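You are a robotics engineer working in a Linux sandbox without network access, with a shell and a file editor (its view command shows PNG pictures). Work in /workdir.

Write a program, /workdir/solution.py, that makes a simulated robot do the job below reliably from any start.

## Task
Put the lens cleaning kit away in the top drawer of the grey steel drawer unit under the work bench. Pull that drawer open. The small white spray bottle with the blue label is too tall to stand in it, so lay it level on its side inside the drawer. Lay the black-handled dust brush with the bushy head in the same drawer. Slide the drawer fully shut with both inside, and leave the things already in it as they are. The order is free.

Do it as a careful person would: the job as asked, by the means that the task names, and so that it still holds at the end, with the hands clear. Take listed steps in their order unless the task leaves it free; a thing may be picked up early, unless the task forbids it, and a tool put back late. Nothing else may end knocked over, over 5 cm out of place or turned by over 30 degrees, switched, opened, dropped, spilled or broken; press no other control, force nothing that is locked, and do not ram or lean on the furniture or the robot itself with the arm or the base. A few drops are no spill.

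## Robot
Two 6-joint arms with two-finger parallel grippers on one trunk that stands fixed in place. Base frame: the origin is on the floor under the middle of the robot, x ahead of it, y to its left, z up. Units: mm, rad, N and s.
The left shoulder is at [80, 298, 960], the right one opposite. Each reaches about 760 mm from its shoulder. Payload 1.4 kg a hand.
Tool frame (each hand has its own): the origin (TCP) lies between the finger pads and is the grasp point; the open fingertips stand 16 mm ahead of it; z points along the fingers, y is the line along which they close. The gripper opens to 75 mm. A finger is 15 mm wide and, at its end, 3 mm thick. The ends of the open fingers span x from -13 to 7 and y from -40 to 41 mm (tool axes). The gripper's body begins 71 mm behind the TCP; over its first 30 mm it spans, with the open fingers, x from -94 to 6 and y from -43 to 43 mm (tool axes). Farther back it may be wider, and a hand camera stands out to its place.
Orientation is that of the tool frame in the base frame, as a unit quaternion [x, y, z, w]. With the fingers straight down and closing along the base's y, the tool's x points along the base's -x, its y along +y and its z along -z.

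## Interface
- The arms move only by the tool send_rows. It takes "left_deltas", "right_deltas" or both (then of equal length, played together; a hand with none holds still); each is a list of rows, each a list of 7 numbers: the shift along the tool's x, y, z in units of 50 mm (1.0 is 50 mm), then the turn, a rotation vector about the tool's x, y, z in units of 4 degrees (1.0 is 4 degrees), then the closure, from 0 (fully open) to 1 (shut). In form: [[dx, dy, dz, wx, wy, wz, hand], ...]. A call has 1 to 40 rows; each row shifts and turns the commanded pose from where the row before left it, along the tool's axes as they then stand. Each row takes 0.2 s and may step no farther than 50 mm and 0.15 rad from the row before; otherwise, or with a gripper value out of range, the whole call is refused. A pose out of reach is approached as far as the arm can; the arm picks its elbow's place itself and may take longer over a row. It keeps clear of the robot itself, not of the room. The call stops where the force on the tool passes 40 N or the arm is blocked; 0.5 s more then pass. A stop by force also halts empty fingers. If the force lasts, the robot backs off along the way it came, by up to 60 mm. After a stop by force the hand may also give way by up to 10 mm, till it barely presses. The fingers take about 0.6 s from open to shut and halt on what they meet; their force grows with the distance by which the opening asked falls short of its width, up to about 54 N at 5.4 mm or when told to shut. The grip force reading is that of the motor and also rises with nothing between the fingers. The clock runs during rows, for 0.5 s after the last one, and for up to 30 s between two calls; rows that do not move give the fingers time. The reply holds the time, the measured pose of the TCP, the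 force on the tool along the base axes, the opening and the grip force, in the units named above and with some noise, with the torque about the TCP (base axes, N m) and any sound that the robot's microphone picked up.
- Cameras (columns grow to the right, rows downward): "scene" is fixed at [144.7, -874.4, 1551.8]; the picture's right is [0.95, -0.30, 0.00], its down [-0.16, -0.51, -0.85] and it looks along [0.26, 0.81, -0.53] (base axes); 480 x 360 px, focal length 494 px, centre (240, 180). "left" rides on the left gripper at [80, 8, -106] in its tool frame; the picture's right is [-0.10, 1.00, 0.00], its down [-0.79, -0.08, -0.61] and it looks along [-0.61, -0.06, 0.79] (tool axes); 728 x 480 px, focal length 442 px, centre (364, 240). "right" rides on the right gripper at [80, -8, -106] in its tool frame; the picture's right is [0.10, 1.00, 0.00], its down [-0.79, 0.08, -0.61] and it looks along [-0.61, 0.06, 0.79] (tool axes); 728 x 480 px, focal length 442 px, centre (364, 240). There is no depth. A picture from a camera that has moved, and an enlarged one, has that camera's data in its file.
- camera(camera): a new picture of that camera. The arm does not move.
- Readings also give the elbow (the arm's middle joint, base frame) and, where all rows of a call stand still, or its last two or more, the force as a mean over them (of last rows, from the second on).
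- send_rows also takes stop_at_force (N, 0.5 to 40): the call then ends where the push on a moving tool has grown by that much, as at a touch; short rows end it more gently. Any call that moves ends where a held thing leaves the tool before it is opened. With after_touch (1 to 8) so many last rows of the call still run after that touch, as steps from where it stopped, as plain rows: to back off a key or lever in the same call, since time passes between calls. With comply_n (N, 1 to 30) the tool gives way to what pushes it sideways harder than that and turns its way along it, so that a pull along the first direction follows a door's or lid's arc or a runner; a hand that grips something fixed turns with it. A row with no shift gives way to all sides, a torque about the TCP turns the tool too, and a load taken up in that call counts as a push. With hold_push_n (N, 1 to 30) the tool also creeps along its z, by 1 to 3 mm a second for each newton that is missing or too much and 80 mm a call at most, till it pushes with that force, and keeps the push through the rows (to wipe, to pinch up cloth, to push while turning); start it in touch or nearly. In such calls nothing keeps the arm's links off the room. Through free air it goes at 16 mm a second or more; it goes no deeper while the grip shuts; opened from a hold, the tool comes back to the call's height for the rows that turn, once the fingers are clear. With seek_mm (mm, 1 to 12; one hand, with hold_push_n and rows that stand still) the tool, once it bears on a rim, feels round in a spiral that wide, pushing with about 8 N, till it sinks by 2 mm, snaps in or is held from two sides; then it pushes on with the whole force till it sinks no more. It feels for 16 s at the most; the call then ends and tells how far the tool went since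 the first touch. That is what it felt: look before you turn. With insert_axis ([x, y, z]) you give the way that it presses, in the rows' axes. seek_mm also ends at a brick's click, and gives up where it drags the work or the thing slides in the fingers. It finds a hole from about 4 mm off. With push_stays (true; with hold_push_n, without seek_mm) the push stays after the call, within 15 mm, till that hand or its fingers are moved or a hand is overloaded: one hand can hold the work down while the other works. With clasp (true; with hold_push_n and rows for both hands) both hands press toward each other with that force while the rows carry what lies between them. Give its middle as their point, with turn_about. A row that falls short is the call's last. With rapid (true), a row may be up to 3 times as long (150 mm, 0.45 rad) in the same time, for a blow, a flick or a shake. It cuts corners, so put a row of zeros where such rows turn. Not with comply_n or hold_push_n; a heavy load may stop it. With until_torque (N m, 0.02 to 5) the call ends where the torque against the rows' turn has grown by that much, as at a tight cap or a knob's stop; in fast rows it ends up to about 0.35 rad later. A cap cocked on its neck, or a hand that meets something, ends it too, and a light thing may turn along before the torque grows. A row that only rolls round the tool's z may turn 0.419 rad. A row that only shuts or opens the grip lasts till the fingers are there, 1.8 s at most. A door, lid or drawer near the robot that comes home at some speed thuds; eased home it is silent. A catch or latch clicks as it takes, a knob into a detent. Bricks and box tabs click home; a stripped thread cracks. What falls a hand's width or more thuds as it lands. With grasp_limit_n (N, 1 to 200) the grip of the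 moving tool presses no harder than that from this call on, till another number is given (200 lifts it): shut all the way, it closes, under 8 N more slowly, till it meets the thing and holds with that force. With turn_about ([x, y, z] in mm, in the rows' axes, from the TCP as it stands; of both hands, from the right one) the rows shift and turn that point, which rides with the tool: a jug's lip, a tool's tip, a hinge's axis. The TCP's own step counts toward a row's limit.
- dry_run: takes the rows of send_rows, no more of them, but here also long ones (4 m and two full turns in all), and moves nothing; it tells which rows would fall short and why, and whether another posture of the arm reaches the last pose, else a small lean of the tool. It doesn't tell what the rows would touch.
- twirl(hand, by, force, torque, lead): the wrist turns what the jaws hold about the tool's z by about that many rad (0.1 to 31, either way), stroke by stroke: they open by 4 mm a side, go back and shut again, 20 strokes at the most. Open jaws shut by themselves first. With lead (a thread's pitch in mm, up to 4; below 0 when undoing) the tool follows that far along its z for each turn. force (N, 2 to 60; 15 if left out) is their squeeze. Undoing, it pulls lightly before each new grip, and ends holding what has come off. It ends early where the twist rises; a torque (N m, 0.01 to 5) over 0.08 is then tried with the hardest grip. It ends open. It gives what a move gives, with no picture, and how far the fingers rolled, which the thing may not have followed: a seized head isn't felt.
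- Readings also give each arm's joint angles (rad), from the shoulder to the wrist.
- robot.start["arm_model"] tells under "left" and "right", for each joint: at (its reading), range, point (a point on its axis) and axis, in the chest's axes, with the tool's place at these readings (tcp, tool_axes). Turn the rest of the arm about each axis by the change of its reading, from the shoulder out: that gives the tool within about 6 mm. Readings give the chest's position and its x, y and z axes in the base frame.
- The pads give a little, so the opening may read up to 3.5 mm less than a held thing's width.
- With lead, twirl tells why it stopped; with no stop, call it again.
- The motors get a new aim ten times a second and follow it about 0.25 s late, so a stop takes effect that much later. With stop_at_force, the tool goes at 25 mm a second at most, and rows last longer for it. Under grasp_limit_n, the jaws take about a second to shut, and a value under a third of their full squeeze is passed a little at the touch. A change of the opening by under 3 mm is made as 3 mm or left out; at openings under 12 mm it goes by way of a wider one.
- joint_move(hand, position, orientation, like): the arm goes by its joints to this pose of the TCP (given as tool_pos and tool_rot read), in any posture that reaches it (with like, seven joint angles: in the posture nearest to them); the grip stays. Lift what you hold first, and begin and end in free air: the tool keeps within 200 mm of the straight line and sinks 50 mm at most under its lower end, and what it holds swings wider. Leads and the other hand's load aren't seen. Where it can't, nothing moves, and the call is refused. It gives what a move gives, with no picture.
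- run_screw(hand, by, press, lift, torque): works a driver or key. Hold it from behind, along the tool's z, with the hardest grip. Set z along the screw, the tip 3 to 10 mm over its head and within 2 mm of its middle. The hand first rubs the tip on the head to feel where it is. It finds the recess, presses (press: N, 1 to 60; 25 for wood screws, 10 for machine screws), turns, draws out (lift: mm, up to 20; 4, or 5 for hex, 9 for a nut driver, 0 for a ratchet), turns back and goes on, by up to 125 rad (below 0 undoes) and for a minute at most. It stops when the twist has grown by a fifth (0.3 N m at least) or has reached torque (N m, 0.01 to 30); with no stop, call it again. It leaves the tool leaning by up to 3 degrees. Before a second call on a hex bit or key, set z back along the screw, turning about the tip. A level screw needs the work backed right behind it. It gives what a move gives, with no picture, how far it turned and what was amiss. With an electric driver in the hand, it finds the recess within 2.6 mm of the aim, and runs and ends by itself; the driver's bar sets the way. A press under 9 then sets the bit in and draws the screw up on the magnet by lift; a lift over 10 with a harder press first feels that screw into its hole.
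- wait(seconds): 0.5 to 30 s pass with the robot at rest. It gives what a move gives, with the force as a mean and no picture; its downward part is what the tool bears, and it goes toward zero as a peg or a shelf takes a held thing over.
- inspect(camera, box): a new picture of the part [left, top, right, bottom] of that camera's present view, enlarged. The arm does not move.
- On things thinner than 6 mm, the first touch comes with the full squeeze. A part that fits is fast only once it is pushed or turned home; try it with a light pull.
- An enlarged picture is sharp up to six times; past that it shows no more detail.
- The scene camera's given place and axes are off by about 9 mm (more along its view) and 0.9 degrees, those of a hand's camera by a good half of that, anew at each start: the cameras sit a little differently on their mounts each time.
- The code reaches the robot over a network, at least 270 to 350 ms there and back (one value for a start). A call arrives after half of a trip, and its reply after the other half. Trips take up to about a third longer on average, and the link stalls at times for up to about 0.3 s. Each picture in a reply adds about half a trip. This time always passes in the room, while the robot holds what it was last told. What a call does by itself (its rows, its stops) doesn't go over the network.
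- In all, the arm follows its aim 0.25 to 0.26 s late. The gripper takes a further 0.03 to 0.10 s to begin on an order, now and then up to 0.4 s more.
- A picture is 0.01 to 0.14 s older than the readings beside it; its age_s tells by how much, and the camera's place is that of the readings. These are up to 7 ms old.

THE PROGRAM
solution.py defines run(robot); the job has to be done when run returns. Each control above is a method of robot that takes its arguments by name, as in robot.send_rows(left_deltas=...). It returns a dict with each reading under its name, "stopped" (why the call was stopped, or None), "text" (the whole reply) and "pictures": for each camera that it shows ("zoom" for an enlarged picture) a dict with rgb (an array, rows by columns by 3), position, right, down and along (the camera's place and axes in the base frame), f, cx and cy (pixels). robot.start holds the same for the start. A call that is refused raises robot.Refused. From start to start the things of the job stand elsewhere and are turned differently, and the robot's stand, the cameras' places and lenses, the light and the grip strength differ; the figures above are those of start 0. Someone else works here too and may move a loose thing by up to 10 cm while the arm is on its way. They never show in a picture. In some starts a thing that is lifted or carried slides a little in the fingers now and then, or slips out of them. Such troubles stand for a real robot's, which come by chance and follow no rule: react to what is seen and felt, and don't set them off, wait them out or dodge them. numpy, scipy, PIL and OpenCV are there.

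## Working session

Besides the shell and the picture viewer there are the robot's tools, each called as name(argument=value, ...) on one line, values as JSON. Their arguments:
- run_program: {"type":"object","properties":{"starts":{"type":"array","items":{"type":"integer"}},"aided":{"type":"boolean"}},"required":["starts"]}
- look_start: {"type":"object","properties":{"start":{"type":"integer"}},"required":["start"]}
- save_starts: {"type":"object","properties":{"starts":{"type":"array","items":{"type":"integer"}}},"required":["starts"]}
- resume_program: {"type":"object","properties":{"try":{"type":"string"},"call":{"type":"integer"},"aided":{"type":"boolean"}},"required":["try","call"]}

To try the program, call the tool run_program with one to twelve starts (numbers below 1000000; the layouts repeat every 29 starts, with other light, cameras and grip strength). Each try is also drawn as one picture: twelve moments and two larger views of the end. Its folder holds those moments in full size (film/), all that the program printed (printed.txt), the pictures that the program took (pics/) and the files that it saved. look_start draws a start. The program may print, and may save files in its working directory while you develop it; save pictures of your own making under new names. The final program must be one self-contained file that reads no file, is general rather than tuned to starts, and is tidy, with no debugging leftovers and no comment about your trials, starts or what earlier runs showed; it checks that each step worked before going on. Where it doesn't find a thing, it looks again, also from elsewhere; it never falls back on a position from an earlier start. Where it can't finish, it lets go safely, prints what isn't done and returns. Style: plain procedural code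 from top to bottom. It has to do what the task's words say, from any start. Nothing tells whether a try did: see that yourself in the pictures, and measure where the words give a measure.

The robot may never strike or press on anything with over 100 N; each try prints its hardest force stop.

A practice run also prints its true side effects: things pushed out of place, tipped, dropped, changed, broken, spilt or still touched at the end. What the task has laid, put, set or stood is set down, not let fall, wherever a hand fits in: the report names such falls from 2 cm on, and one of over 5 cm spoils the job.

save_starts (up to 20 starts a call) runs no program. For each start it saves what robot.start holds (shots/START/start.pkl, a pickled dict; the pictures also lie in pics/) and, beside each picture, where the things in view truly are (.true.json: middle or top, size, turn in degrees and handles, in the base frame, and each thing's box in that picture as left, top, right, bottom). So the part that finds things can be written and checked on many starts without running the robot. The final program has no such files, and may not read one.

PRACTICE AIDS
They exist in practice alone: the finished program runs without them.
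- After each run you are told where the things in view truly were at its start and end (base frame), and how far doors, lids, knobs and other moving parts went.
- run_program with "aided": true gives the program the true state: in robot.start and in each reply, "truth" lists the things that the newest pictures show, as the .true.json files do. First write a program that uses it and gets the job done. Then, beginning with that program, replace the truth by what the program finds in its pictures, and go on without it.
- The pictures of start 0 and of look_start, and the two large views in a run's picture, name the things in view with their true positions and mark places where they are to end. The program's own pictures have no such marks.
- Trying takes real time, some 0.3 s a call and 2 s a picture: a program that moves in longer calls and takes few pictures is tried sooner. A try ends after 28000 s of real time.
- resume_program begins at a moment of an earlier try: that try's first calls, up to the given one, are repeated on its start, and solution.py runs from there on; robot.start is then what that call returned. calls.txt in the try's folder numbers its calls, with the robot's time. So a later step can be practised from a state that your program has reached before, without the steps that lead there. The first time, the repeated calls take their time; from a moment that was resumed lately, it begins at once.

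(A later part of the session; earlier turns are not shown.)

```bash
cd /workdir && ls -la . src dev runs && cat build.sh && wc -l src/*.py && cat src/a_geometry.py
```

```text
.:
total 88
drwxr-xr-x  8 agent agent  4096 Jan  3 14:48 .
drwxr-xr-x 22 root  root   4096 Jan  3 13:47 ..
-rwxr-xr-x  1 agent agent   205 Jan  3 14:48 build.sh
drwxr-xr-x  2 agent agent  4096 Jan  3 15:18 dev
drwxr-xr-x  2 agent agent  4096 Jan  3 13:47 pics
drwxr-xr-x 12 agent agent  4096 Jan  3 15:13 runs
drwxr-xr-x 71 agent agent  4096 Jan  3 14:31 shots
-rw-r--r--  1 agent agent 49564 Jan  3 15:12 solution.py
drwxr-xr-x  2 agent agent  4096 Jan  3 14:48 src
drwxr-xr-x  3 agent agent  4096 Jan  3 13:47 start0

dev:
total 116304
drwxr-xr-x 2 agent agent     4096 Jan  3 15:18 .
drwxr-xr-x 8 agent agent     4096 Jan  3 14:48 ..
-rw-r--r-- 1 agent agent  2607166 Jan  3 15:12 a.png
-rw-r--r-- 1 agent agent     4549 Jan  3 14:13 al0.py
-rw-r--r-- 1 agent agent      977 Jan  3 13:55 armgeo.py
-rw-r--r-- 1 agent agent     1265 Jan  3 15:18 c1.py
-rw-r--r-- 1 agent agent   789518 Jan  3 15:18 cal.pkl
-rw-r--r-- 1 agent agent     1526 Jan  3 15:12 cal_run.py
-rw-r--r-- 1 agent agent     3219 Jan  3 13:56 core0.py
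-rw-r--r-- 1 agent agent      733 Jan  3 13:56 e1.py
-rw-r--r-- 1 agent agent     1465 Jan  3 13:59 e2.py
-rw-r--r-- 1 agent agent     1095 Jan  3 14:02 e3.py
-rw-r--r-- 1 agent agent     1247 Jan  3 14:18 f1.py
-rw-r--r-- 1 agent agent     1973 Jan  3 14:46 f2.py
-rw-r--r-- 1 agent agent     1249 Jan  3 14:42 f3.py
-rw-r--r-- 1 agent agent     1097 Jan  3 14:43 f4.py
-rw-r--r-- 1 agent agent     1126 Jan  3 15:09 fr.py
-rw-r--r-- 1 agent agent     3773 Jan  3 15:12 g_run_keep.py
-rw-r--r-- 1 agent agent      571 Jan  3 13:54 hands.py
-rw-r--r-- 1 agent agent  3711451 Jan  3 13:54 hands0.png
-rw-r--r-- 1 agent agent  3690239 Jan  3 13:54 hands1.png
-rw-r--r-- 1 agent agent      780 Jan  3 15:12 l1.py
-rw-r--r-- 1 agent agent      497 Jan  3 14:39 m1.py
-rw-r--r-- 1 agent agent      826 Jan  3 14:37 o1.py
-rw-r--r-- 1 agent agent     1194 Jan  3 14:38 o2.py
-rw-r--r-- 1 agent agent 99935323 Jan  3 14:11 obs.pkl
-rw-r--r-- 1 agent agent  3436830 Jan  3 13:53 scenes0.png
-rw-r--r-- 1 agent agent  3296032 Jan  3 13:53 scenes1.png
-rw-r--r-- 1 agent agent  1455888 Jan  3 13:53 scenes2.png
-rw-r--r-- 1 agent agent     1305 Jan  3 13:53 summ.py
-rw-r--r-- 1 agent agent      978 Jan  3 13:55 summ2.py
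-rw-r--r-- 1 agent agent      458 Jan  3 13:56 t1.py
-rw-r--r-- 1 agent agent     2080 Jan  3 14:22 t10.py
-rw-r--r-- 1 agent agent      566 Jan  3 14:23 t11.py
-rw-r--r-- 1 agent agent      717 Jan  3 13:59 t2.py
-rw-r--r-- 1 agent agent      699 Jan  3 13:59 t3.py
-rw-r--r-- 1 agent agent      288 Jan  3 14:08 t4.py
-rw-r--r-- 1 agent agent     2963 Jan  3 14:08 t5.py
-rw-r--r-- 1 agent agent      445 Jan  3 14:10 t6.py
-rw-r--r-- 1 agent agent     1553 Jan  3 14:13 t7.py
-rw-r--r-- 1 agent agent      412 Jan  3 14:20 t8.py
-rw-r--r-- 1 agent agent      985 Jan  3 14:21 t9.py
-rw-r--r-- 1 agent agent     2404 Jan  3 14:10 util.py
-rw-r--r-- 1 agent agent     1595 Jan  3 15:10 vw.py

runs:
total 48
drwxr-xr-x 12 agent agent 4096 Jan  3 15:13 .
drwxr-xr-x  8 agent agent 4096 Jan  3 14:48 ..
drwxr-xr-x  3 agent agent 4096 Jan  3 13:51 002_start1
drwxr-xr-x  4 agent agent 4096 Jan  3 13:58 004_start26
drwxr-xr-x  4 agent agent 4096 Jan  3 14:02 005_start4
drwxr-xr-x  4 agent agent 4096 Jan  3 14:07 006_start4
drwxr-xr-x  4 agent agent 4096 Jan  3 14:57 009_start4
drwxr-xr-x  4 agent agent 4096 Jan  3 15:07 010_start28
drwxr-xr-x  4 agent agent 4096 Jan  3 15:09 010_start5
drwxr-xr-x  4 agent agent 4096 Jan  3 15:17 011_start28
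drwxr-xr-x  4 agent agent 4096 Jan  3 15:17 011_start38
drwxr-xr-x  4 agent agent 4096 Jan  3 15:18 011_start5

src:
total 76
drwxr-xr-x 2 agent agent  4096 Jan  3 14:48 .
drwxr-xr-x 8 agent agent  4096 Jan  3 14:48 ..
-rw-r--r-- 1 agent agent 11466 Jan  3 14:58 a_geometry.py
-rw-r--r-- 1 agent agent  7624 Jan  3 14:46 b_edges.py
-rw-r--r-- 1 agent agent  8678 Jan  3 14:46 c_bench.py
-rw-r--r-- 1 agent agent  6564 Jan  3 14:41 d_motion.py
-rw-r--r-- 1 agent agent  2631 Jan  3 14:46 e_looking.py
-rw-r--r-- 1 agent agent  8373 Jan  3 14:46 f_steps.py
-rw-r--r-- 1 agent agent  3773 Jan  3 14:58 g_run.py
-rw-r--r-- 1 agent agent   945 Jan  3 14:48 y_aid.py
-rw-r--r-- 1 agent agent  2702 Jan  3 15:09 z_dev.py
#!/bin/bash
cd /workdir
if [ "$1" = final ]; then cat src/[a-x]_*.py | grep -vE '^\s+log(_view)?\(' > solution.py; else cat src/[a-z]_*.py > solution.py; fi
python3 -c "import solution"; wc -l solution.py
  242 src/a_geometry.py
  146 src/b_edges.py
  173 src/c_bench.py
  132 src/d_motion.py
   58 src/e_looking.py
  152 src/f_steps.py
   93 src/g_run.py
   27 src/y_aid.py
   71 src/z_dev.py
 1094 total
"""Put the lens cleaning kit away in the top drawer of the unit under the bench.

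Lengths are in mm, angles in rad, poses are 4 x 4 matrices. Everything is planned in the
bench frame: its origin is on the floor under the shut top drawer's handle, x points into
the bench, y to the left and z up. The dict `w` holds what is known of the world.
"""
import cv2
import numpy as np
from numpy.linalg import inv, norm
from scipy.ndimage import map_coordinates, maximum_filter1d
from scipy.optimize import least_squares
from scipy.spatial.transform import Rotation

DEG = np.pi / 180
HANDS = ("left", "right")
OTHER = {"left": "right", "right": "left"}

# The furniture.
BENCH_TOP, BENCH_UNDER, BENCH_EDGE, BENCH_END = 740, 700, -25, -360
FRONT, HALF_WIDTH = 32, 232.6
GAP_HEIGHTS = (638.3, 531.5, 424.4, 290.4)
LABEL_HEIGHTS = (594.7, 487.2, 379.3, 244.8)
LABEL_SPAN = (129, 190.7)
HANDLE_HEIGHT = 595
DRAWER_FLOOR, DRAWER_RIM, DRAWER_SIDE, DRAWER_INSIDE = 543, 637, 212, 54

# The robot: the joints' ranges, and spheres (x, y, z, radius) that cover its links.
JOINT_LOW = np.array([-2.58, -1.53, 0.45, -1.53, -1.53, -2.05])
JOINT_HIGH = np.array([2.58, 2.05, 3.0, 1.53, 1.53, 2.05])
FLANGE = np.array([[0, 0, 1, 166.3], [0, 1, 0, 0], [-1, 0, 0, -44], [0, 0, 0, 1]])
UPPER_ARM = [(0, 0, 132, 36), (0, 0, 198, 36), (0, 0, 264, 46)]
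FOREARM = [(x, 0, 57, 44) for x in (60, 106, 152, 198, 245)]
WRIST = [(74, 0, 0, 33), (74, 0, 50, 36)]
PALM = ([(x, y, -82, 21) for x in (-14, -46, -78) for y in (-28, 28)]
        + [(-44, 0, -110, 32), (-44, 0, -138, 32), (-85, 0, -105, 16)]
        + [(15, 0, -122, 10), (52, 0, -122, 10), (92, 0, -122, 22)])
FINGER = [(-4, 10, -34, 10), (-30, 9, -34, 9), (-8, 14, -58, 15), (-38, 14, -58, 15),
          (-64, 12, -60, 11), (-86, 10, -65, 10)]
FINGERTIP = [(5, 1.5, 14, 2), (-11, 1.5, 14, 2), (3, 3, -10, 4), (-20, 3, -10, 4)]

# The things: x runs along each toward its head, from the point where it is gripped.
BOTTLE, BRUSH = "spray bottle", "dust brush"
BOTTLE_FOOT = 64
SPHERES = {BOTTLE: [(-52, 0, 0, 21), (-26, 0, 0, 21), (0, 0, 0, 21), (22, 0, 0, 20), (50, 0, 0, 14), (71, 0, 0, 10)],
           BRUSH: [(x, 0, 0, 8) for x in (-82, -60, -38, -16, 6)] + [(28, 0, 0, 12), (66, 0, 0, 18)]}
LYING_HEIGHT = {BOTTLE: 20, BRUSH: 14}
GRIP_WIDTH = {BOTTLE: (31, 44), BRUSH: (6, 23)}
OPEN_GAP = {BOTTLE: 75, BRUSH: 44}
DIAMETER = {BOTTLE: 40, BRUSH: 13}
SQUEEZE = 30

# How far the drawer is pulled out, and the lengths of the straight ways to and from things.
WIDE_OPEN, BACK_OFF, ABOVE_THING, LIFT, ABOVE_BERTH = 320, 45, 75, 35, 110


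class Trouble(Exception):
    """A step could not be done."""


# ---------------------------------------------------------------- geometry

def frame(x=0, y=0, z=0, yaw=0, pitch=0, roll=0):
    """Poses from a shift and turns about z, y and x. The arguments broadcast."""
    x, y, z, yaw, pitch, roll = np.broadcast_arrays(x, y, z, yaw, pitch, roll)
    a, b, c, d, e, f = np.cos(yaw), np.sin(yaw), np.cos(pitch), np.sin(pitch), np.cos(roll), np.sin(roll)
    o = np.zeros(x.shape)
    cells = [a * c, a * d * f - b * e, a * d * e + b * f, x, b * c, b * d * f + a * e, b * d * e - a * f, y,
             -d, c * f, c * e, z, o, o, o, o + 1]
    return np.stack(cells, -1).reshape(x.shape + (4, 4))


def nudge(vector):
    """The pose for a rotation vector followed by a shift."""
    pose = np.eye(4)
    pose[:3, :3] = cv2.Rodrigues(np.array(vector[:3], float))[0]
    pose[:3, 3] = vector[3:]
    return pose


def apply(pose, points):
    return np.asarray(points) @ np.swapaxes(pose[..., :3, :3], -1, -2) + pose[..., None, :3, 3]


def grid(*ranges):
    """Every combination of the values, as one flat array for each range."""
    return [axis.ravel() for axis in np.meshgrid(*ranges, indexing="ij")]


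def aimed(x, y, z, heading, tilt, roll=0):
    """Tool poses: at tilt 0 the fingers point down, at 90 degrees level along the heading."""
    return frame(x, y, z, heading, np.pi / 2 - tilt, roll) @ frame(pitch=np.pi / 2)


def line(start, end, step=25, turn=0.08):
    """Poses on the straight way from start to end, without the start."""
    twist = Rotation.from_matrix(start[:3, :3].T @ end[:3, :3]).as_rotvec()
    shift = start[:3, :3].T @ (end[:3, 3] - start[:3, 3])
    count = int(max(norm(shift) / step, norm(twist) / turn)) + 1
    return np.array([start @ nudge(np.r_[twist, shift] * k / count) for k in range(1, count + 1)])


# ---------------------------------------------------------------- the arms

def shoulder(w, hand):
    return w["base"] @ frame(60, 300 if hand == "left" else -300, 960)


def links(w, hand, q):
    """The poses of upper arm, forearm, wrist and tool at the joint angles q."""
    upper = shoulder(w, hand) @ frame(yaw=q[..., 0]) @ frame(20, pitch=q[..., 1])
    fore = upper @ frame(0, 0, 264, pitch=q[..., 2] - np.pi / 2)
    wrist = fore @ frame(245, 0, 60, pitch=q[..., 3])
    return upper, fore, wrist, wrist @ frame(74, yaw=q[..., 4], roll=q[..., 5]) @ FLANGE @ nudge(w["skew"][hand])


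def joints_for(w, hand, pose):
    """The elbow-up joint angles for tool poses. Out of reach, they leave the joints' range."""
    local = inv(shoulder(w, hand)) @ pose @ inv(FLANGE @ nudge(w["skew"][hand]))
    swing = np.arctan2(local[..., 1, 3], local[..., 0, 3])
    local = frame(yaw=-swing) @ local
    yaw = np.arcsin(np.clip(local[..., 1, 0], -1, 1))
    pitch = np.arctan2(-local[..., 2, 0], local[..., 0, 0])
    roll = np.arctan2(-local[..., 1, 2], local[..., 1, 1])
    out = local[..., 0, 3] - 74 * np.cos(pitch) - 20
    up = local[..., 2, 3] + 74 * np.sin(pitch)
    upper, fore = 264, np.hypot(245, 60)
    bend = np.arccos(np.clip((out ** 2 + up ** 2 - upper ** 2 - fore ** 2) / (2 * upper * fore), -1, 1))
    lean = np.pi / 2 - np.arctan2(up, out) - np.arctan2(fore * np.sin(bend), upper + fore * np.cos(bend))
    elbow = bend + np.arctan2(60, 245)
    return np.stack([swing, lean, elbow, pitch - lean - elbow + np.pi / 2, yaw, roll], -1)


def tool_as_read(w, hand):
    return nudge(np.r_[Rotation.from_quat(w["now"][hand + "_tool_rot"]).as_rotvec(), w["now"][hand + "_tool_pos"]])


def tool_pose(w, hand):
    """Where the tool is now: its reading, corrected by the hand's skew."""
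    return w["base"] @ tool_as_read(w, hand) @ nudge(w["skew"][hand])


def joints_now(w, hand):
    return joints_for(w, hand, tool_pose(w, hand))


def arm_spheres(w, hand, q, gap, load=()):
    """Centres and radii of the spheres over an arm, its fingers at that gap and its load."""
    fingers = [(x, side * (gap / 2 + y), z, r) for x, y, z, r in FINGER + FINGERTIP for side in (-1, 1)]
    parts = [np.array(part, float) for part in (UPPER_ARM, FOREARM, WRIST, PALM + fingers + list(load))]
    centres = [apply(pose, part[:, :3]) for pose, part in zip(links(w, hand, q), parts)]
    return np.concatenate(centres, -2), np.concatenate(parts)[:, 3]


# ---------------------------------------------------------------- keeping clear

def block(x, y, z, pose=np.eye(4), radius=0):
    """An obstacle: a box given by three spans in an upright frame, grown by a radius."""
    spans = np.array([x, y, z], float)
    centre = apply(pose, spans.mean(1)[None])[0]
    return np.r_[centre, np.ptp(spans, axis=1) / 2, pose[0, 0], pose[1, 0], radius]


def furniture():
    """The bench and what stands on and under it. Its back part is kept out of."""
    return [block((BENCH_EDGE, 750), (BENCH_END, 1700), (BENCH_UNDER, BENCH_TOP)),
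            block((12, 750), (-340, 1700), (650, BENCH_UNDER)),
            block((5, 60), (-340, -280), (0, BENCH_UNDER)),
            block((FRONT, 500), (-HALF_WIDTH, HALF_WIDTH), (0, 650)),
            block((-6, FRONT), (-76, 76), (235, 495)),
            block((250, 750), (BENCH_END, 140), (BENCH_TOP, 776)),
            block((390, 750), (BENCH_END, 140), (BENCH_TOP, 815)),
            block((225, 420), (565, 800), (BENCH_TOP, 850)),
            block((480, 750), (BENCH_END, 1700), (BENCH_TOP, 1300)),
            block((0, 335), (-14, 14), (775, 1215), frame(563, 335, yaw=208 * DEG)),
            block((295, 325), (0, 48), (785, 900), frame(563, 335, yaw=208 * DEG)),
            block((-2000, 750), (-1200, -900), (0, 2000))]


def drawer_blocks(opening):
    """The walls and the floor of the drawer, as far as it stands out."""
    if opening < 20:
        return []
    length, height = (FRONT - opening, FRONT), (DRAWER_FLOOR - 12, DRAWER_RIM)
    return [block((FRONT - opening, DRAWER_INSIDE - opening), (-HALF_WIDTH, HALF_WIDTH), height),
            block(length, (DRAWER_SIDE, HALF_WIDTH), height),
            block(length, (-HALF_WIDTH, -DRAWER_SIDE), height),
            block(length, (-HALF_WIDTH, HALF_WIDTH), (DRAWER_FLOOR - 12, DRAWER_FLOOR))]


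def handle_block(opening):
    return block((-6 - opening, FRONT - opening), (-76, 76), (HANDLE_HEIGHT - 6, HANDLE_HEIGHT + 6))


def trunk_blocks(w):
    return [block((-100, 158), (-428, 428), (796, 860), w["base"]),
            block((0, 0), (0, 0), (0, 760), w["base"], 85),
            block((-120, -60), (-40, 40), (860, 1600), w["base"])]


def distance(points, blocks):
    """How far each point is from the nearest of the blocks; below zero inside one."""
    x, y, z = np.ascontiguousarray(np.moveaxis(points, -1, 0), np.float32)
    nearest = np.full(x.shape, 999, np.float32)
    for cx, cy, cz, hx, hy, hz, cos, sin, radius in np.array(blocks).tolist():
        dx, dy = x - cx, y - cy
        a, b, c = abs(dx * cos + dy * sin) - hx, abs(dy * cos - dx * sin) - hy, abs(z - cz) - hz
        outside = np.sqrt(np.maximum(a, 0) ** 2 + np.maximum(b, 0) ** 2 + np.maximum(c, 0) ** 2)
        np.minimum(nearest, outside + np.minimum(np.maximum(np.maximum(a, b), c), 0) - radius, out=nearest)
    return nearest


def hidden(eye, points, blocks):
    """Which points lie behind one of the blocks, seen from the eye."""
    behind = False
    for cx, cy, cz, hx, hy, hz, cos, sin, radius in blocks:
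        turn = np.array([[cos, -sin, 0], [sin, cos, 0], [0, 0, 1]])
        start, way = (eye - (cx, cy, cz)) @ turn, (points - eye) @ turn + 1e-9
        half = np.sign(way) * (np.array([hx, hy, hz]) + radius - 2)
        enters, leaves = ((-half - start) / way).max(-1), ((half - start) / way).min(-1)
        behind = behind | (np.maximum(enters, 0) < np.minimum(leaves, 1))
    return behind


def leeway(w, hand, q, blocks, gap=75, load=(), tips=0):
    """How much room, in mm, postures have to the blocks, the robot itself and the joints' ends.

    The fingertips and the load are credited with `tips` mm more than they have.
    """
    room = 200 * np.minimum(q - JOINT_LOW, JOINT_HIGH - q).min(-1)
    usable = room > -40
    centres, radii = arm_spheres(w, hand, q[usable], gap, load)
    credit = tips * (np.arange(len(radii)) >= len(radii) - len(load) - 2 * len(FINGERTIP))
    to_blocks = (distance(centres, blocks + trunk_blocks(w)) - radii + credit).min(-1)
    first = len(UPPER_ARM + FOREARM)
    pivot, elbow = shoulder(w, hand)[:3, 3], centres[:, len(UPPER_ARM) - 1]
    axis = (elbow - pivot)[:, None]
    offset = centres[:, first:] - pivot
    along = np.clip((offset * axis).sum(-1) / (axis * axis).sum(-1), -0.25, 1)
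    to_itself = (norm(offset - along[..., None] * axis, axis=-1) - radii[first:] - 45).min(-1)
    ahead = offset[:, 0, :2] * (frame(yaw=q[usable][:, 0])[:, :2, 0] @ w["base"][:2, :2].T)
    room[usable] = np.min([room[usable], to_blocks, to_itself, ahead.sum(-1) - 80], 0)
    return room
```

```bash
cd /workdir && cat src/b_edges.py src/c_bench.py
```

```text
# ---------------------------------------------------------------- pictures and edges

DARK_LINE, BRIGHT_SIDE, GREY_SIDE, WOOD_SIDE = range(4)
FINGER_INNER = [(-9.5, 37.5, 10.1), (-27.8, 37.5, -16.1), (-37.5, 37.5, -31.5)]
FINGER_OUTER = [(7.4, 40.1, 10), (7.4, 42.7, -7), (7.4, 48.7, -25.3), (7.4, 56.2, -42.3)]


def read_picture(name, picture):
    """A view: the picture, its camera as read, and its log brightness and warmth."""
    camera = np.eye(4)
    axes = np.stack([picture["right"], picture["down"], picture["along"]], 1)
    camera[:3, :3], camera[:3, 3] = Rotation.from_matrix(axes).as_matrix(), picture["position"]
    colour = np.log(cv2.GaussianBlur(picture["rgb"].astype(np.float32), (0, 0), 0.8) + 8)
    return {"name": name, "read": camera, "f": picture["f"], "centre": np.array([picture["cx"], picture["cy"]]) - 0.5,
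            "colour": colour, "light": colour.mean(2), "free": np.ones(colour.shape[:2], np.uint8), "slack": np.zeros(6),
            "warmth": cv2.GaussianBlur(colour[..., 0] - colour[..., 2], (0, 0), 0.7)}


def project(view, camera, points):
    local = (points - camera[..., None, :3, 3]) @ camera[..., :3, :3]
    return view["centre"] + view["f"] * local[..., :2] / np.maximum(local[..., 2:], 1e-3)


def sample(image, pixels):
    """The image's values at the nearest pixels, and zero outside it."""
    x, y = np.moveaxis(np.rint(np.clip(pixels, -1, 9999)).astype(int), -1, 0)
    inside = (x >= 0) & (y >= 0) & (x < image.shape[1]) & (y < image.shape[0])
    values = image[y * inside, x * inside]
    values[~inside] = 0
    return values


def edge(start, end, count, inward, kind):
    """Rows of point, direction, inward direction and kind along a straight edge."""
    direction = np.subtract(end, start) / norm(np.subtract(end, start))
    return [np.r_[point, direction, inward, kind] for point in np.linspace(start, end, count)]


def label_edges(x, z):
    right, left = LABEL_SPAN
    rows = edge((x, right, z - 6), (x, right, z + 6), 3, (0, 1, 0), BRIGHT_SIDE)
    rows += edge((x, left, z - 6), (x, left, z + 6), 3, (0, -1, 0), BRIGHT_SIDE)
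    for side in (-1, 1):
        rows += edge((x, right + 7, z + 12 * side), (x, left - 7, z + 12 * side), 4, (0, 0, -side), BRIGHT_SIDE)
    return rows


def furniture_edges():
    """The bench's edge, and the outline, gaps and labels of the shut drawers."""
    rows = edge((BENCH_EDGE, -340, BENCH_UNDER), (BENCH_EDGE, 500, BENCH_UNDER), 36, (0, 0, 1), WOOD_SIDE)
    for side in (-1, 1):
        rows += edge((FRONT, side * HALF_WIDTH, 100), (FRONT, side * HALF_WIDTH, 620), 14, (0, -side, 0), GREY_SIDE)
        for z in GAP_HEIGHTS:
            rows += edge((FRONT, side * 105, z), (FRONT, side * 225, z), 7, (0, 0, 1), DARK_LINE)
    for z in LABEL_HEIGHTS:
        rows += label_edges(FRONT, z)
    return np.array(rows)


def finger_edges():
    """The outline of the open fingers, in the tool's frame."""
    rows = []
    for side in (-1, 1):
        for outline, inward in ((FINGER_INNER, side), (FINGER_OUTER, -side)):
            points = np.multiply(outline, (1, side, 1))
            for start, end in zip(points, points[1:]):
                rows += edge(start, end, 7, (0, inward, 0), GREY_SIDE)[:-1]
    return np.array(rows)


def in_sight(view, camera, points, blocks):
    """Which points are in the picture, and hidden by neither the robot nor the blocks."""
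    return (sample(view["free"], project(view, camera, points)) > 0) & ~hidden(camera[..., None, :3, 3], points, blocks)


def edge_profiles(view, camera, edges, reach):
    """For each edge point: its pixel, its normal, and how like that edge the picture is along the normal."""
    points = edges[:, :3]
    pixels = project(view, camera, points)
    along = project(view, camera, points + edges[:, 3:6]) - pixels
    along /= norm(along, axis=1, keepdims=True) + 1e-9
    normal = along[:, ::-1] * (-1, 1)
    normal *= np.sign(((project(view, camera, points + edges[:, 6:9]) - pixels) * normal).sum(1, keepdims=True))
    steps = np.arange(-reach - 3, reach + 3.1, 0.5)
    patch = (pixels[:, None, None] + steps[:, None, None] * normal[:, None, None]
             + np.arange(-2, 3)[:, None] * along[:, None, None])
    light, warmth = (map_coordinates(view[key], [patch[..., 1], patch[..., 0]], order=1, mode="nearest").mean(2)
                     for key in ("light", "warmth"))
    brighter, warmer = light[:, 8:-4] - light[:, 4:-8], warmth[:, 8:-4] - warmth[:, 4:-8]
    darker = np.minimum(light[:, :-12], light[:, 12:]) - light[:, 6:-6]
    likeness = np.stack([4 * darker, 2 * brighter, 1.5 * abs(brighter) - 4 * warmer, brighter + 2 * warmer])
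    return pixels, normal, likeness[edges[:, 9].astype(int), np.arange(len(edges))]


def edge_peaks(pixels, normal, likeness):
    """Where on its normal each edge is likest, and whether it shows there at all."""
    rows, best = np.arange(len(likeness)), np.clip(likeness.argmax(1), 1, likeness.shape[1] - 2)
    before, peak, after = (likeness[rows, best + k] for k in (-1, 0, 1))
    between = np.clip((before - after) / (2 * np.minimum(before - 2 * peak + after, -1e-6)), -1, 1)
    offset = (best + between - likeness.shape[1] // 2) / 2
    return pixels + offset[:, None] * normal, peak > 0.2


def search_edges(view, camera_at, edges, profiles, spread, rng, start=0):
    """The correction, within about that spread of zero, that lays the edges best on their profiles."""
    pixels, normal, likeness = profiles
    centre = start + np.zeros(len(spread))
    slopes = np.array([((project(view, camera_at(centre + step), edges[:, :3]) - pixels) * normal).sum(1)
                       for step in np.diag(spread) / 20]) * 20
    likeness = np.pad(np.clip(likeness, 0, 0.8), ((0, 0), (1, 1))).astype(np.float32)
    reach = (likeness.shape[1] - 1) / 4
    origin = centre / spread
    tries = origin + rng.normal(size=(6000, len(spread))) * min(1.0, reach / 1.5 / norm(slopes, axis=0).mean())
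    for blur in np.geomspace(reach / 5, max(reach / 30, 0.6), 6):
        width = int(blur * 2) * 2 + 1
        smooth = cv2.GaussianBlur(cv2.dilate(likeness, np.ones((1, width), np.uint8)), (0, 0), blur, sigmaY=0.01)
        index = np.clip(np.rint(2 * ((tries - origin) @ slopes + reach)), 0, likeness.shape[1] - 1).astype(int)
        score = smooth[np.arange(len(edges)), index].sum(1) - 0.3 * (tries ** 2).sum(1)
        best = tries[np.argsort(-score)[:80]]
        scatter = rng.multivariate_normal(0 * origin, np.cov(best.T), 3000)
        tries = np.concatenate([best, best[rng.integers(80, size=3000)] + 0.5 * scatter])
    return best[0] * spread


def robust(misses):
    return np.sign(misses) * np.sqrt(np.log1p(misses ** 2))


def fit_mount(views, mount, rng):
    """The true place of a hand camera on its gripper, from the open fingers in its views."""
    edges, spread = finger_edges(), np.array([0.006] * 3 + [3.5] * 3)
    change = np.zeros(6)
    for reach in (45, 12, 3):
        each = [edge_profiles(view, mount @ nudge(change), edges, reach) for view in views]
        profiles = each[0][0], each[0][1], np.mean([np.minimum(one[2], 1.5) for one in each], 0)
        if reach > 3:
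            change = search_edges(views[0], lambda c: mount @ nudge(c), edges, profiles, spread, rng, change)
    seen, shows = edge_peaks(*profiles)

    def misses(c):
        return ((project(views[0], mount @ nudge(c), edges[:, :3]) - seen) * profiles[1]).sum(1)[shows]

    change = least_squares(lambda c: np.r_[robust(misses(c)), c / spread], change, x_scale=spread).x
    return mount @ nudge(change) if (abs(misses(change)) < 2).sum() > 0.6 * len(edges) else mount


# ---------------------------------------------------------------- finding the furniture

HAND_SPREAD = np.array([2.5 * DEG] * 3 + [3.5] * 3)
POSTURE_SPREAD = np.array([0.6 * DEG] * 3 + [2.5] * 3)
SCENE_SPREAD = np.array([0.6 * DEG] * 3 + [5, 5, 9])
FINGER_CORNERS = [(8, 0, 16), (-11, 0, 14), (8, 3, 16), (-11, 3, 14), (-38, 0, -31), (-94, 0, -68), (8, 0, -71),
                  (8, 19, -42), (8, 30, -71), (-94, 22, -71)]
BALL = frame(0, 0, 0, *grid(np.arange(0, 360, 30) * DEG, np.arange(-75, 76, 30) * DEG))[:, :3, 0]


def camera_of(w, view, more=0):
    """The true pose of a view's camera, as far as it is known."""
    name = view["name"]
    error = nudge(w["skew"][name] + view["slack"] + more)
    return w["base"] @ view["read"] @ inv(w["drawn_mount"][name]) @ error @ w["mount"][name]


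def mask_out(view, camera, points, border=0):
    """Mark the outline of a solid with these points as hiding what is behind it."""
    points = points[(points - camera[:3, 3]) @ camera[:3, 2] > 15]
    if len(points) > 2:
        outline = cv2.convexHull(project(view, camera, points).astype(np.int32))
        cv2.fillConvexPoly(view["free"], outline, 0)
        cv2.polylines(view["free"], [outline], True, 0, 2 * border + 1)


def box_points(*spans):
    return np.stack(grid(*(np.linspace(*span, 9) for span in spans)), 1)


def mask_gripper(view, mount, gap):
    finger = np.array(FINGER_CORNERS) + (0, gap / 2, 0)
    for part in (finger, finger * (1, -1, 1), box_points((-94, 10), (-60, 60), (-100, -66))):
        mask_out(view, mount, part, 6)


def make_view(w, name, picture):
    """A view of the picture, in which the robot's own parts are masked."""
    view = read_picture(name, picture)
    if name in HANDS:
        mask_gripper(view, w["mount"][name], w["now"][name + "_grip_width"])
    camera = camera_of(w, view)
    for hand in set(HANDS) - {name}:
        for centre, radius in zip(*arm_spheres(w, hand, joints_now(w, hand), w["now"][hand + "_grip_width"])):
            mask_out(view, camera, centre + BALL * (radius + 14))
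    mask_out(view, camera, apply(w["base"], box_points((-100, 165), (-435, 435), (790, 885))))
    mask_out(view, camera, apply(w["base"], box_points((-80, 80), (-80, 80), (0, 800))))
    return view


def bench_edge_guesses(w, views):
    """Headings and distances of the likeliest lines with bench wood behind them and none before."""
    headings, distances = np.arange(0, 360, 2) * DEG, np.arange(0, 800, 10)
    heading, away = grid(headings, distances)
    lines = w["base"] @ frame(yaw=heading) @ frame(away)
    y, offset = grid(np.arange(-900, 901, 60), (15, 40, 90))
    score = np.zeros(len(lines))
    for view in views:
        camera, rgb = camera_of(w, view), np.exp(cv2.GaussianBlur(view["colour"], (0, 0), 2))
        yellow = (rgb[..., 0] + rgb[..., 1]) / 2 - rgb[..., 2]
        low, high = np.percentile(yellow, (10, 92))
        wood = np.clip((yellow - low) / (high - low), 0.3, 1) * view["free"]
        on, off = (sample(wood, project(view, camera, apply(lines, np.c_[sign * offset, y, 0 * y + z])))
                   for sign, z in ((1, BENCH_TOP), (-1, BENCH_TOP - 20)))
        score += ((on - off) * (on * off > 0)).sum(1) * (1 if view["name"] == "scene" else 0.6)
    guesses = []
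    for _ in range(3):
        best = score.argmax()
        guesses.append(lines[best])
        score[(np.cos(heading - heading[best]) > np.cos(25 * DEG)) & (abs(away - away[best]) < 150)] = -np.inf
    return guesses


def unit_guesses(w, views, edge_line):
    """The likeliest places along that line for the unit's grey front, as poses of the bench frame."""
    along = np.arange(-1000, 1001, 20)
    places = edge_line @ frame(-BENCH_EDGE, along)
    y, z = grid(np.r_[-200:201:50, 270, 310, 350, -380], np.arange(150, 601, 50))
    points, sign = np.c_[0 * y + FRONT, y, z], np.where(abs(y) < HALF_WIDTH, 1, -1)
    score = np.zeros(len(places))
    for view in views:
        cameras = inv(places) @ camera_of(w, view)
        warmth = cv2.GaussianBlur(view["warmth"], (0, 0), 3)
        grey = np.clip((np.percentile(warmth, 12) + 0.13 - warmth) / 0.08, -1, 1) * (view["free"] > 0)
        score += (sample(grey, project(view, cameras, points)) * sign * in_sight(view, cameras, points, furniture()[:1])).sum(1)
    guesses = []
    for _ in range(3):
        best = score.argmax()
        guesses.append(places[best])
        score[abs(along - along[best]) < 130] = -np.inf
    return guesses


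def lock_on(w, view, edges, spread, rng):
    """Find the edges in a view whose camera may be off by that spread. Tells how many show."""
    change = np.zeros(6)
    for reach in (90, 30, 9, 3) if spread[0] > DEG else (30, 9, 3):
        camera = camera_of(w, view, change)
        visible = edges[in_sight(view, camera, edges[:, :3], furniture()[:2] + drawer_blocks(w["opening"]))]
        if len(visible) < 12:
            return 0
        profiles = edge_profiles(view, camera, visible, reach)
        if reach > 3:
            change = search_edges(view, lambda c: camera_of(w, view, c), visible, profiles, spread, rng, change)
    seen, shows = edge_peaks(*profiles)
    shows &= norm(seen - profiles[0], axis=1) < 1.8
    view["matches"] = visible[shows, :3], seen[shows], profiles[1][shows]
    drawers = visible[:, 9] != WOOD_SIDE
    return int((shows & drawers).sum()) if shows[drawers].sum() > 0.5 * drawers.sum() else 0


def adjust(w):
    """Fit the robot's stand and the cameras' errors to the edges matched in all kept views."""
    names, views, base = ("scene",) + HANDS, w["views"], w["base"]
    spreads = np.array([SCENE_SPREAD, HAND_SPREAD, HAND_SPREAD]
                       + [POSTURE_SPREAD * (1 if view["name"] in HANDS else 0.01) for view in views])

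    def misses(values, soft):
        w["base"] = frame(values[0] * 10, values[1] * 10, yaw=values[2] * DEG) @ base
        errors = values[3:].reshape(-1, 6) * spreads
        w["skew"] = dict(zip(names, errors))
        parts = [values[:3] / 10, values[3:]]
        for view, slack in zip(views, errors[3:]):
            view["slack"] = slack
            points, seen, normal = view["matches"]
            miss = ((project(view, camera_of(w, view), points) - seen) * normal).sum(1)
            parts.append(robust(miss) if soft else miss)
        return np.concatenate(parts)

    values = np.r_[0, 0, 0, (np.array([w["skew"][n] for n in names] + [v["slack"] for v in views]) / spreads).ravel()]
    for soft in (False, True):
        values = least_squares(misses, values, args=(soft,), max_nfev=12).x
    misses(values, True)


def find_furniture(w, views):
    """Set the bench frame from these views. Tells whether the drawer unit was seen for certain."""
    edges, found = furniture_edges(), []
    for edge_line in bench_edge_guesses(w, views):
        for place in unit_guesses(w, views, edge_line):
            trial = dict(w, base=inv(place) @ w["base"], views=[dict(view) for view in views])
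            counts = [lock_on(trial, view, edges, np.array([2.5 * DEG] * 3 + [35] * 3), w["rng"]) for view in trial["views"]]
            trial["views"] = [view for view, count in zip(trial["views"], counts) if count >= 28]
            if trial["views"]:
                adjust(trial)
                strain = sum(np.sum((trial["skew"][name] / (HAND_SPREAD if name in HANDS else SCENE_SPREAD)) ** 2)
                             + 0 for name in trial["skew"]) + sum(np.sum((v["slack"] / POSTURE_SPREAD) ** 2) for v in trial["views"])
                found.append((sum(count for count in counts if count >= 28) - strain, trial, counts, strain))
        if found and max(one[0] for one in found) > 70:
            break
    if not found:
        return False
    score, best, counts, strain = max(found, key=lambda one: one[0])
    w["dbg"] = [(round(f[0]), f[2]) for f in found]
    if score > 25:
        w.update(base=best["base"], skew=best["skew"], views=best["views"])
    return score > 25


def new_world(robot):
    w = {"robot": robot, "now": robot.start, "base": np.eye(4), "views": [], "rng": np.random.default_rng(0),
         "skew": {name: np.zeros(6) for name in ("scene",) + HANDS}, "gap": {hand: 75 for hand in HANDS},
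         "drawn_mount": {"scene": np.eye(4)}, "mount": {"scene": np.eye(4)}, "opening": 0, "things": {},
         "contents": [], "parked": {}, "lens": {}}
    for hand in HANDS:
        view = read_picture(hand, robot.start["pictures"][hand])
        w["drawn_mount"][hand] = inv(tool_as_read(w, hand)) @ view["read"]
        w["mount"][hand] = fit_mount([view], w["drawn_mount"][hand], w["rng"])
        mask_gripper(view, w["mount"][hand], 75)
        w["lens"][hand] = view
    return w
```

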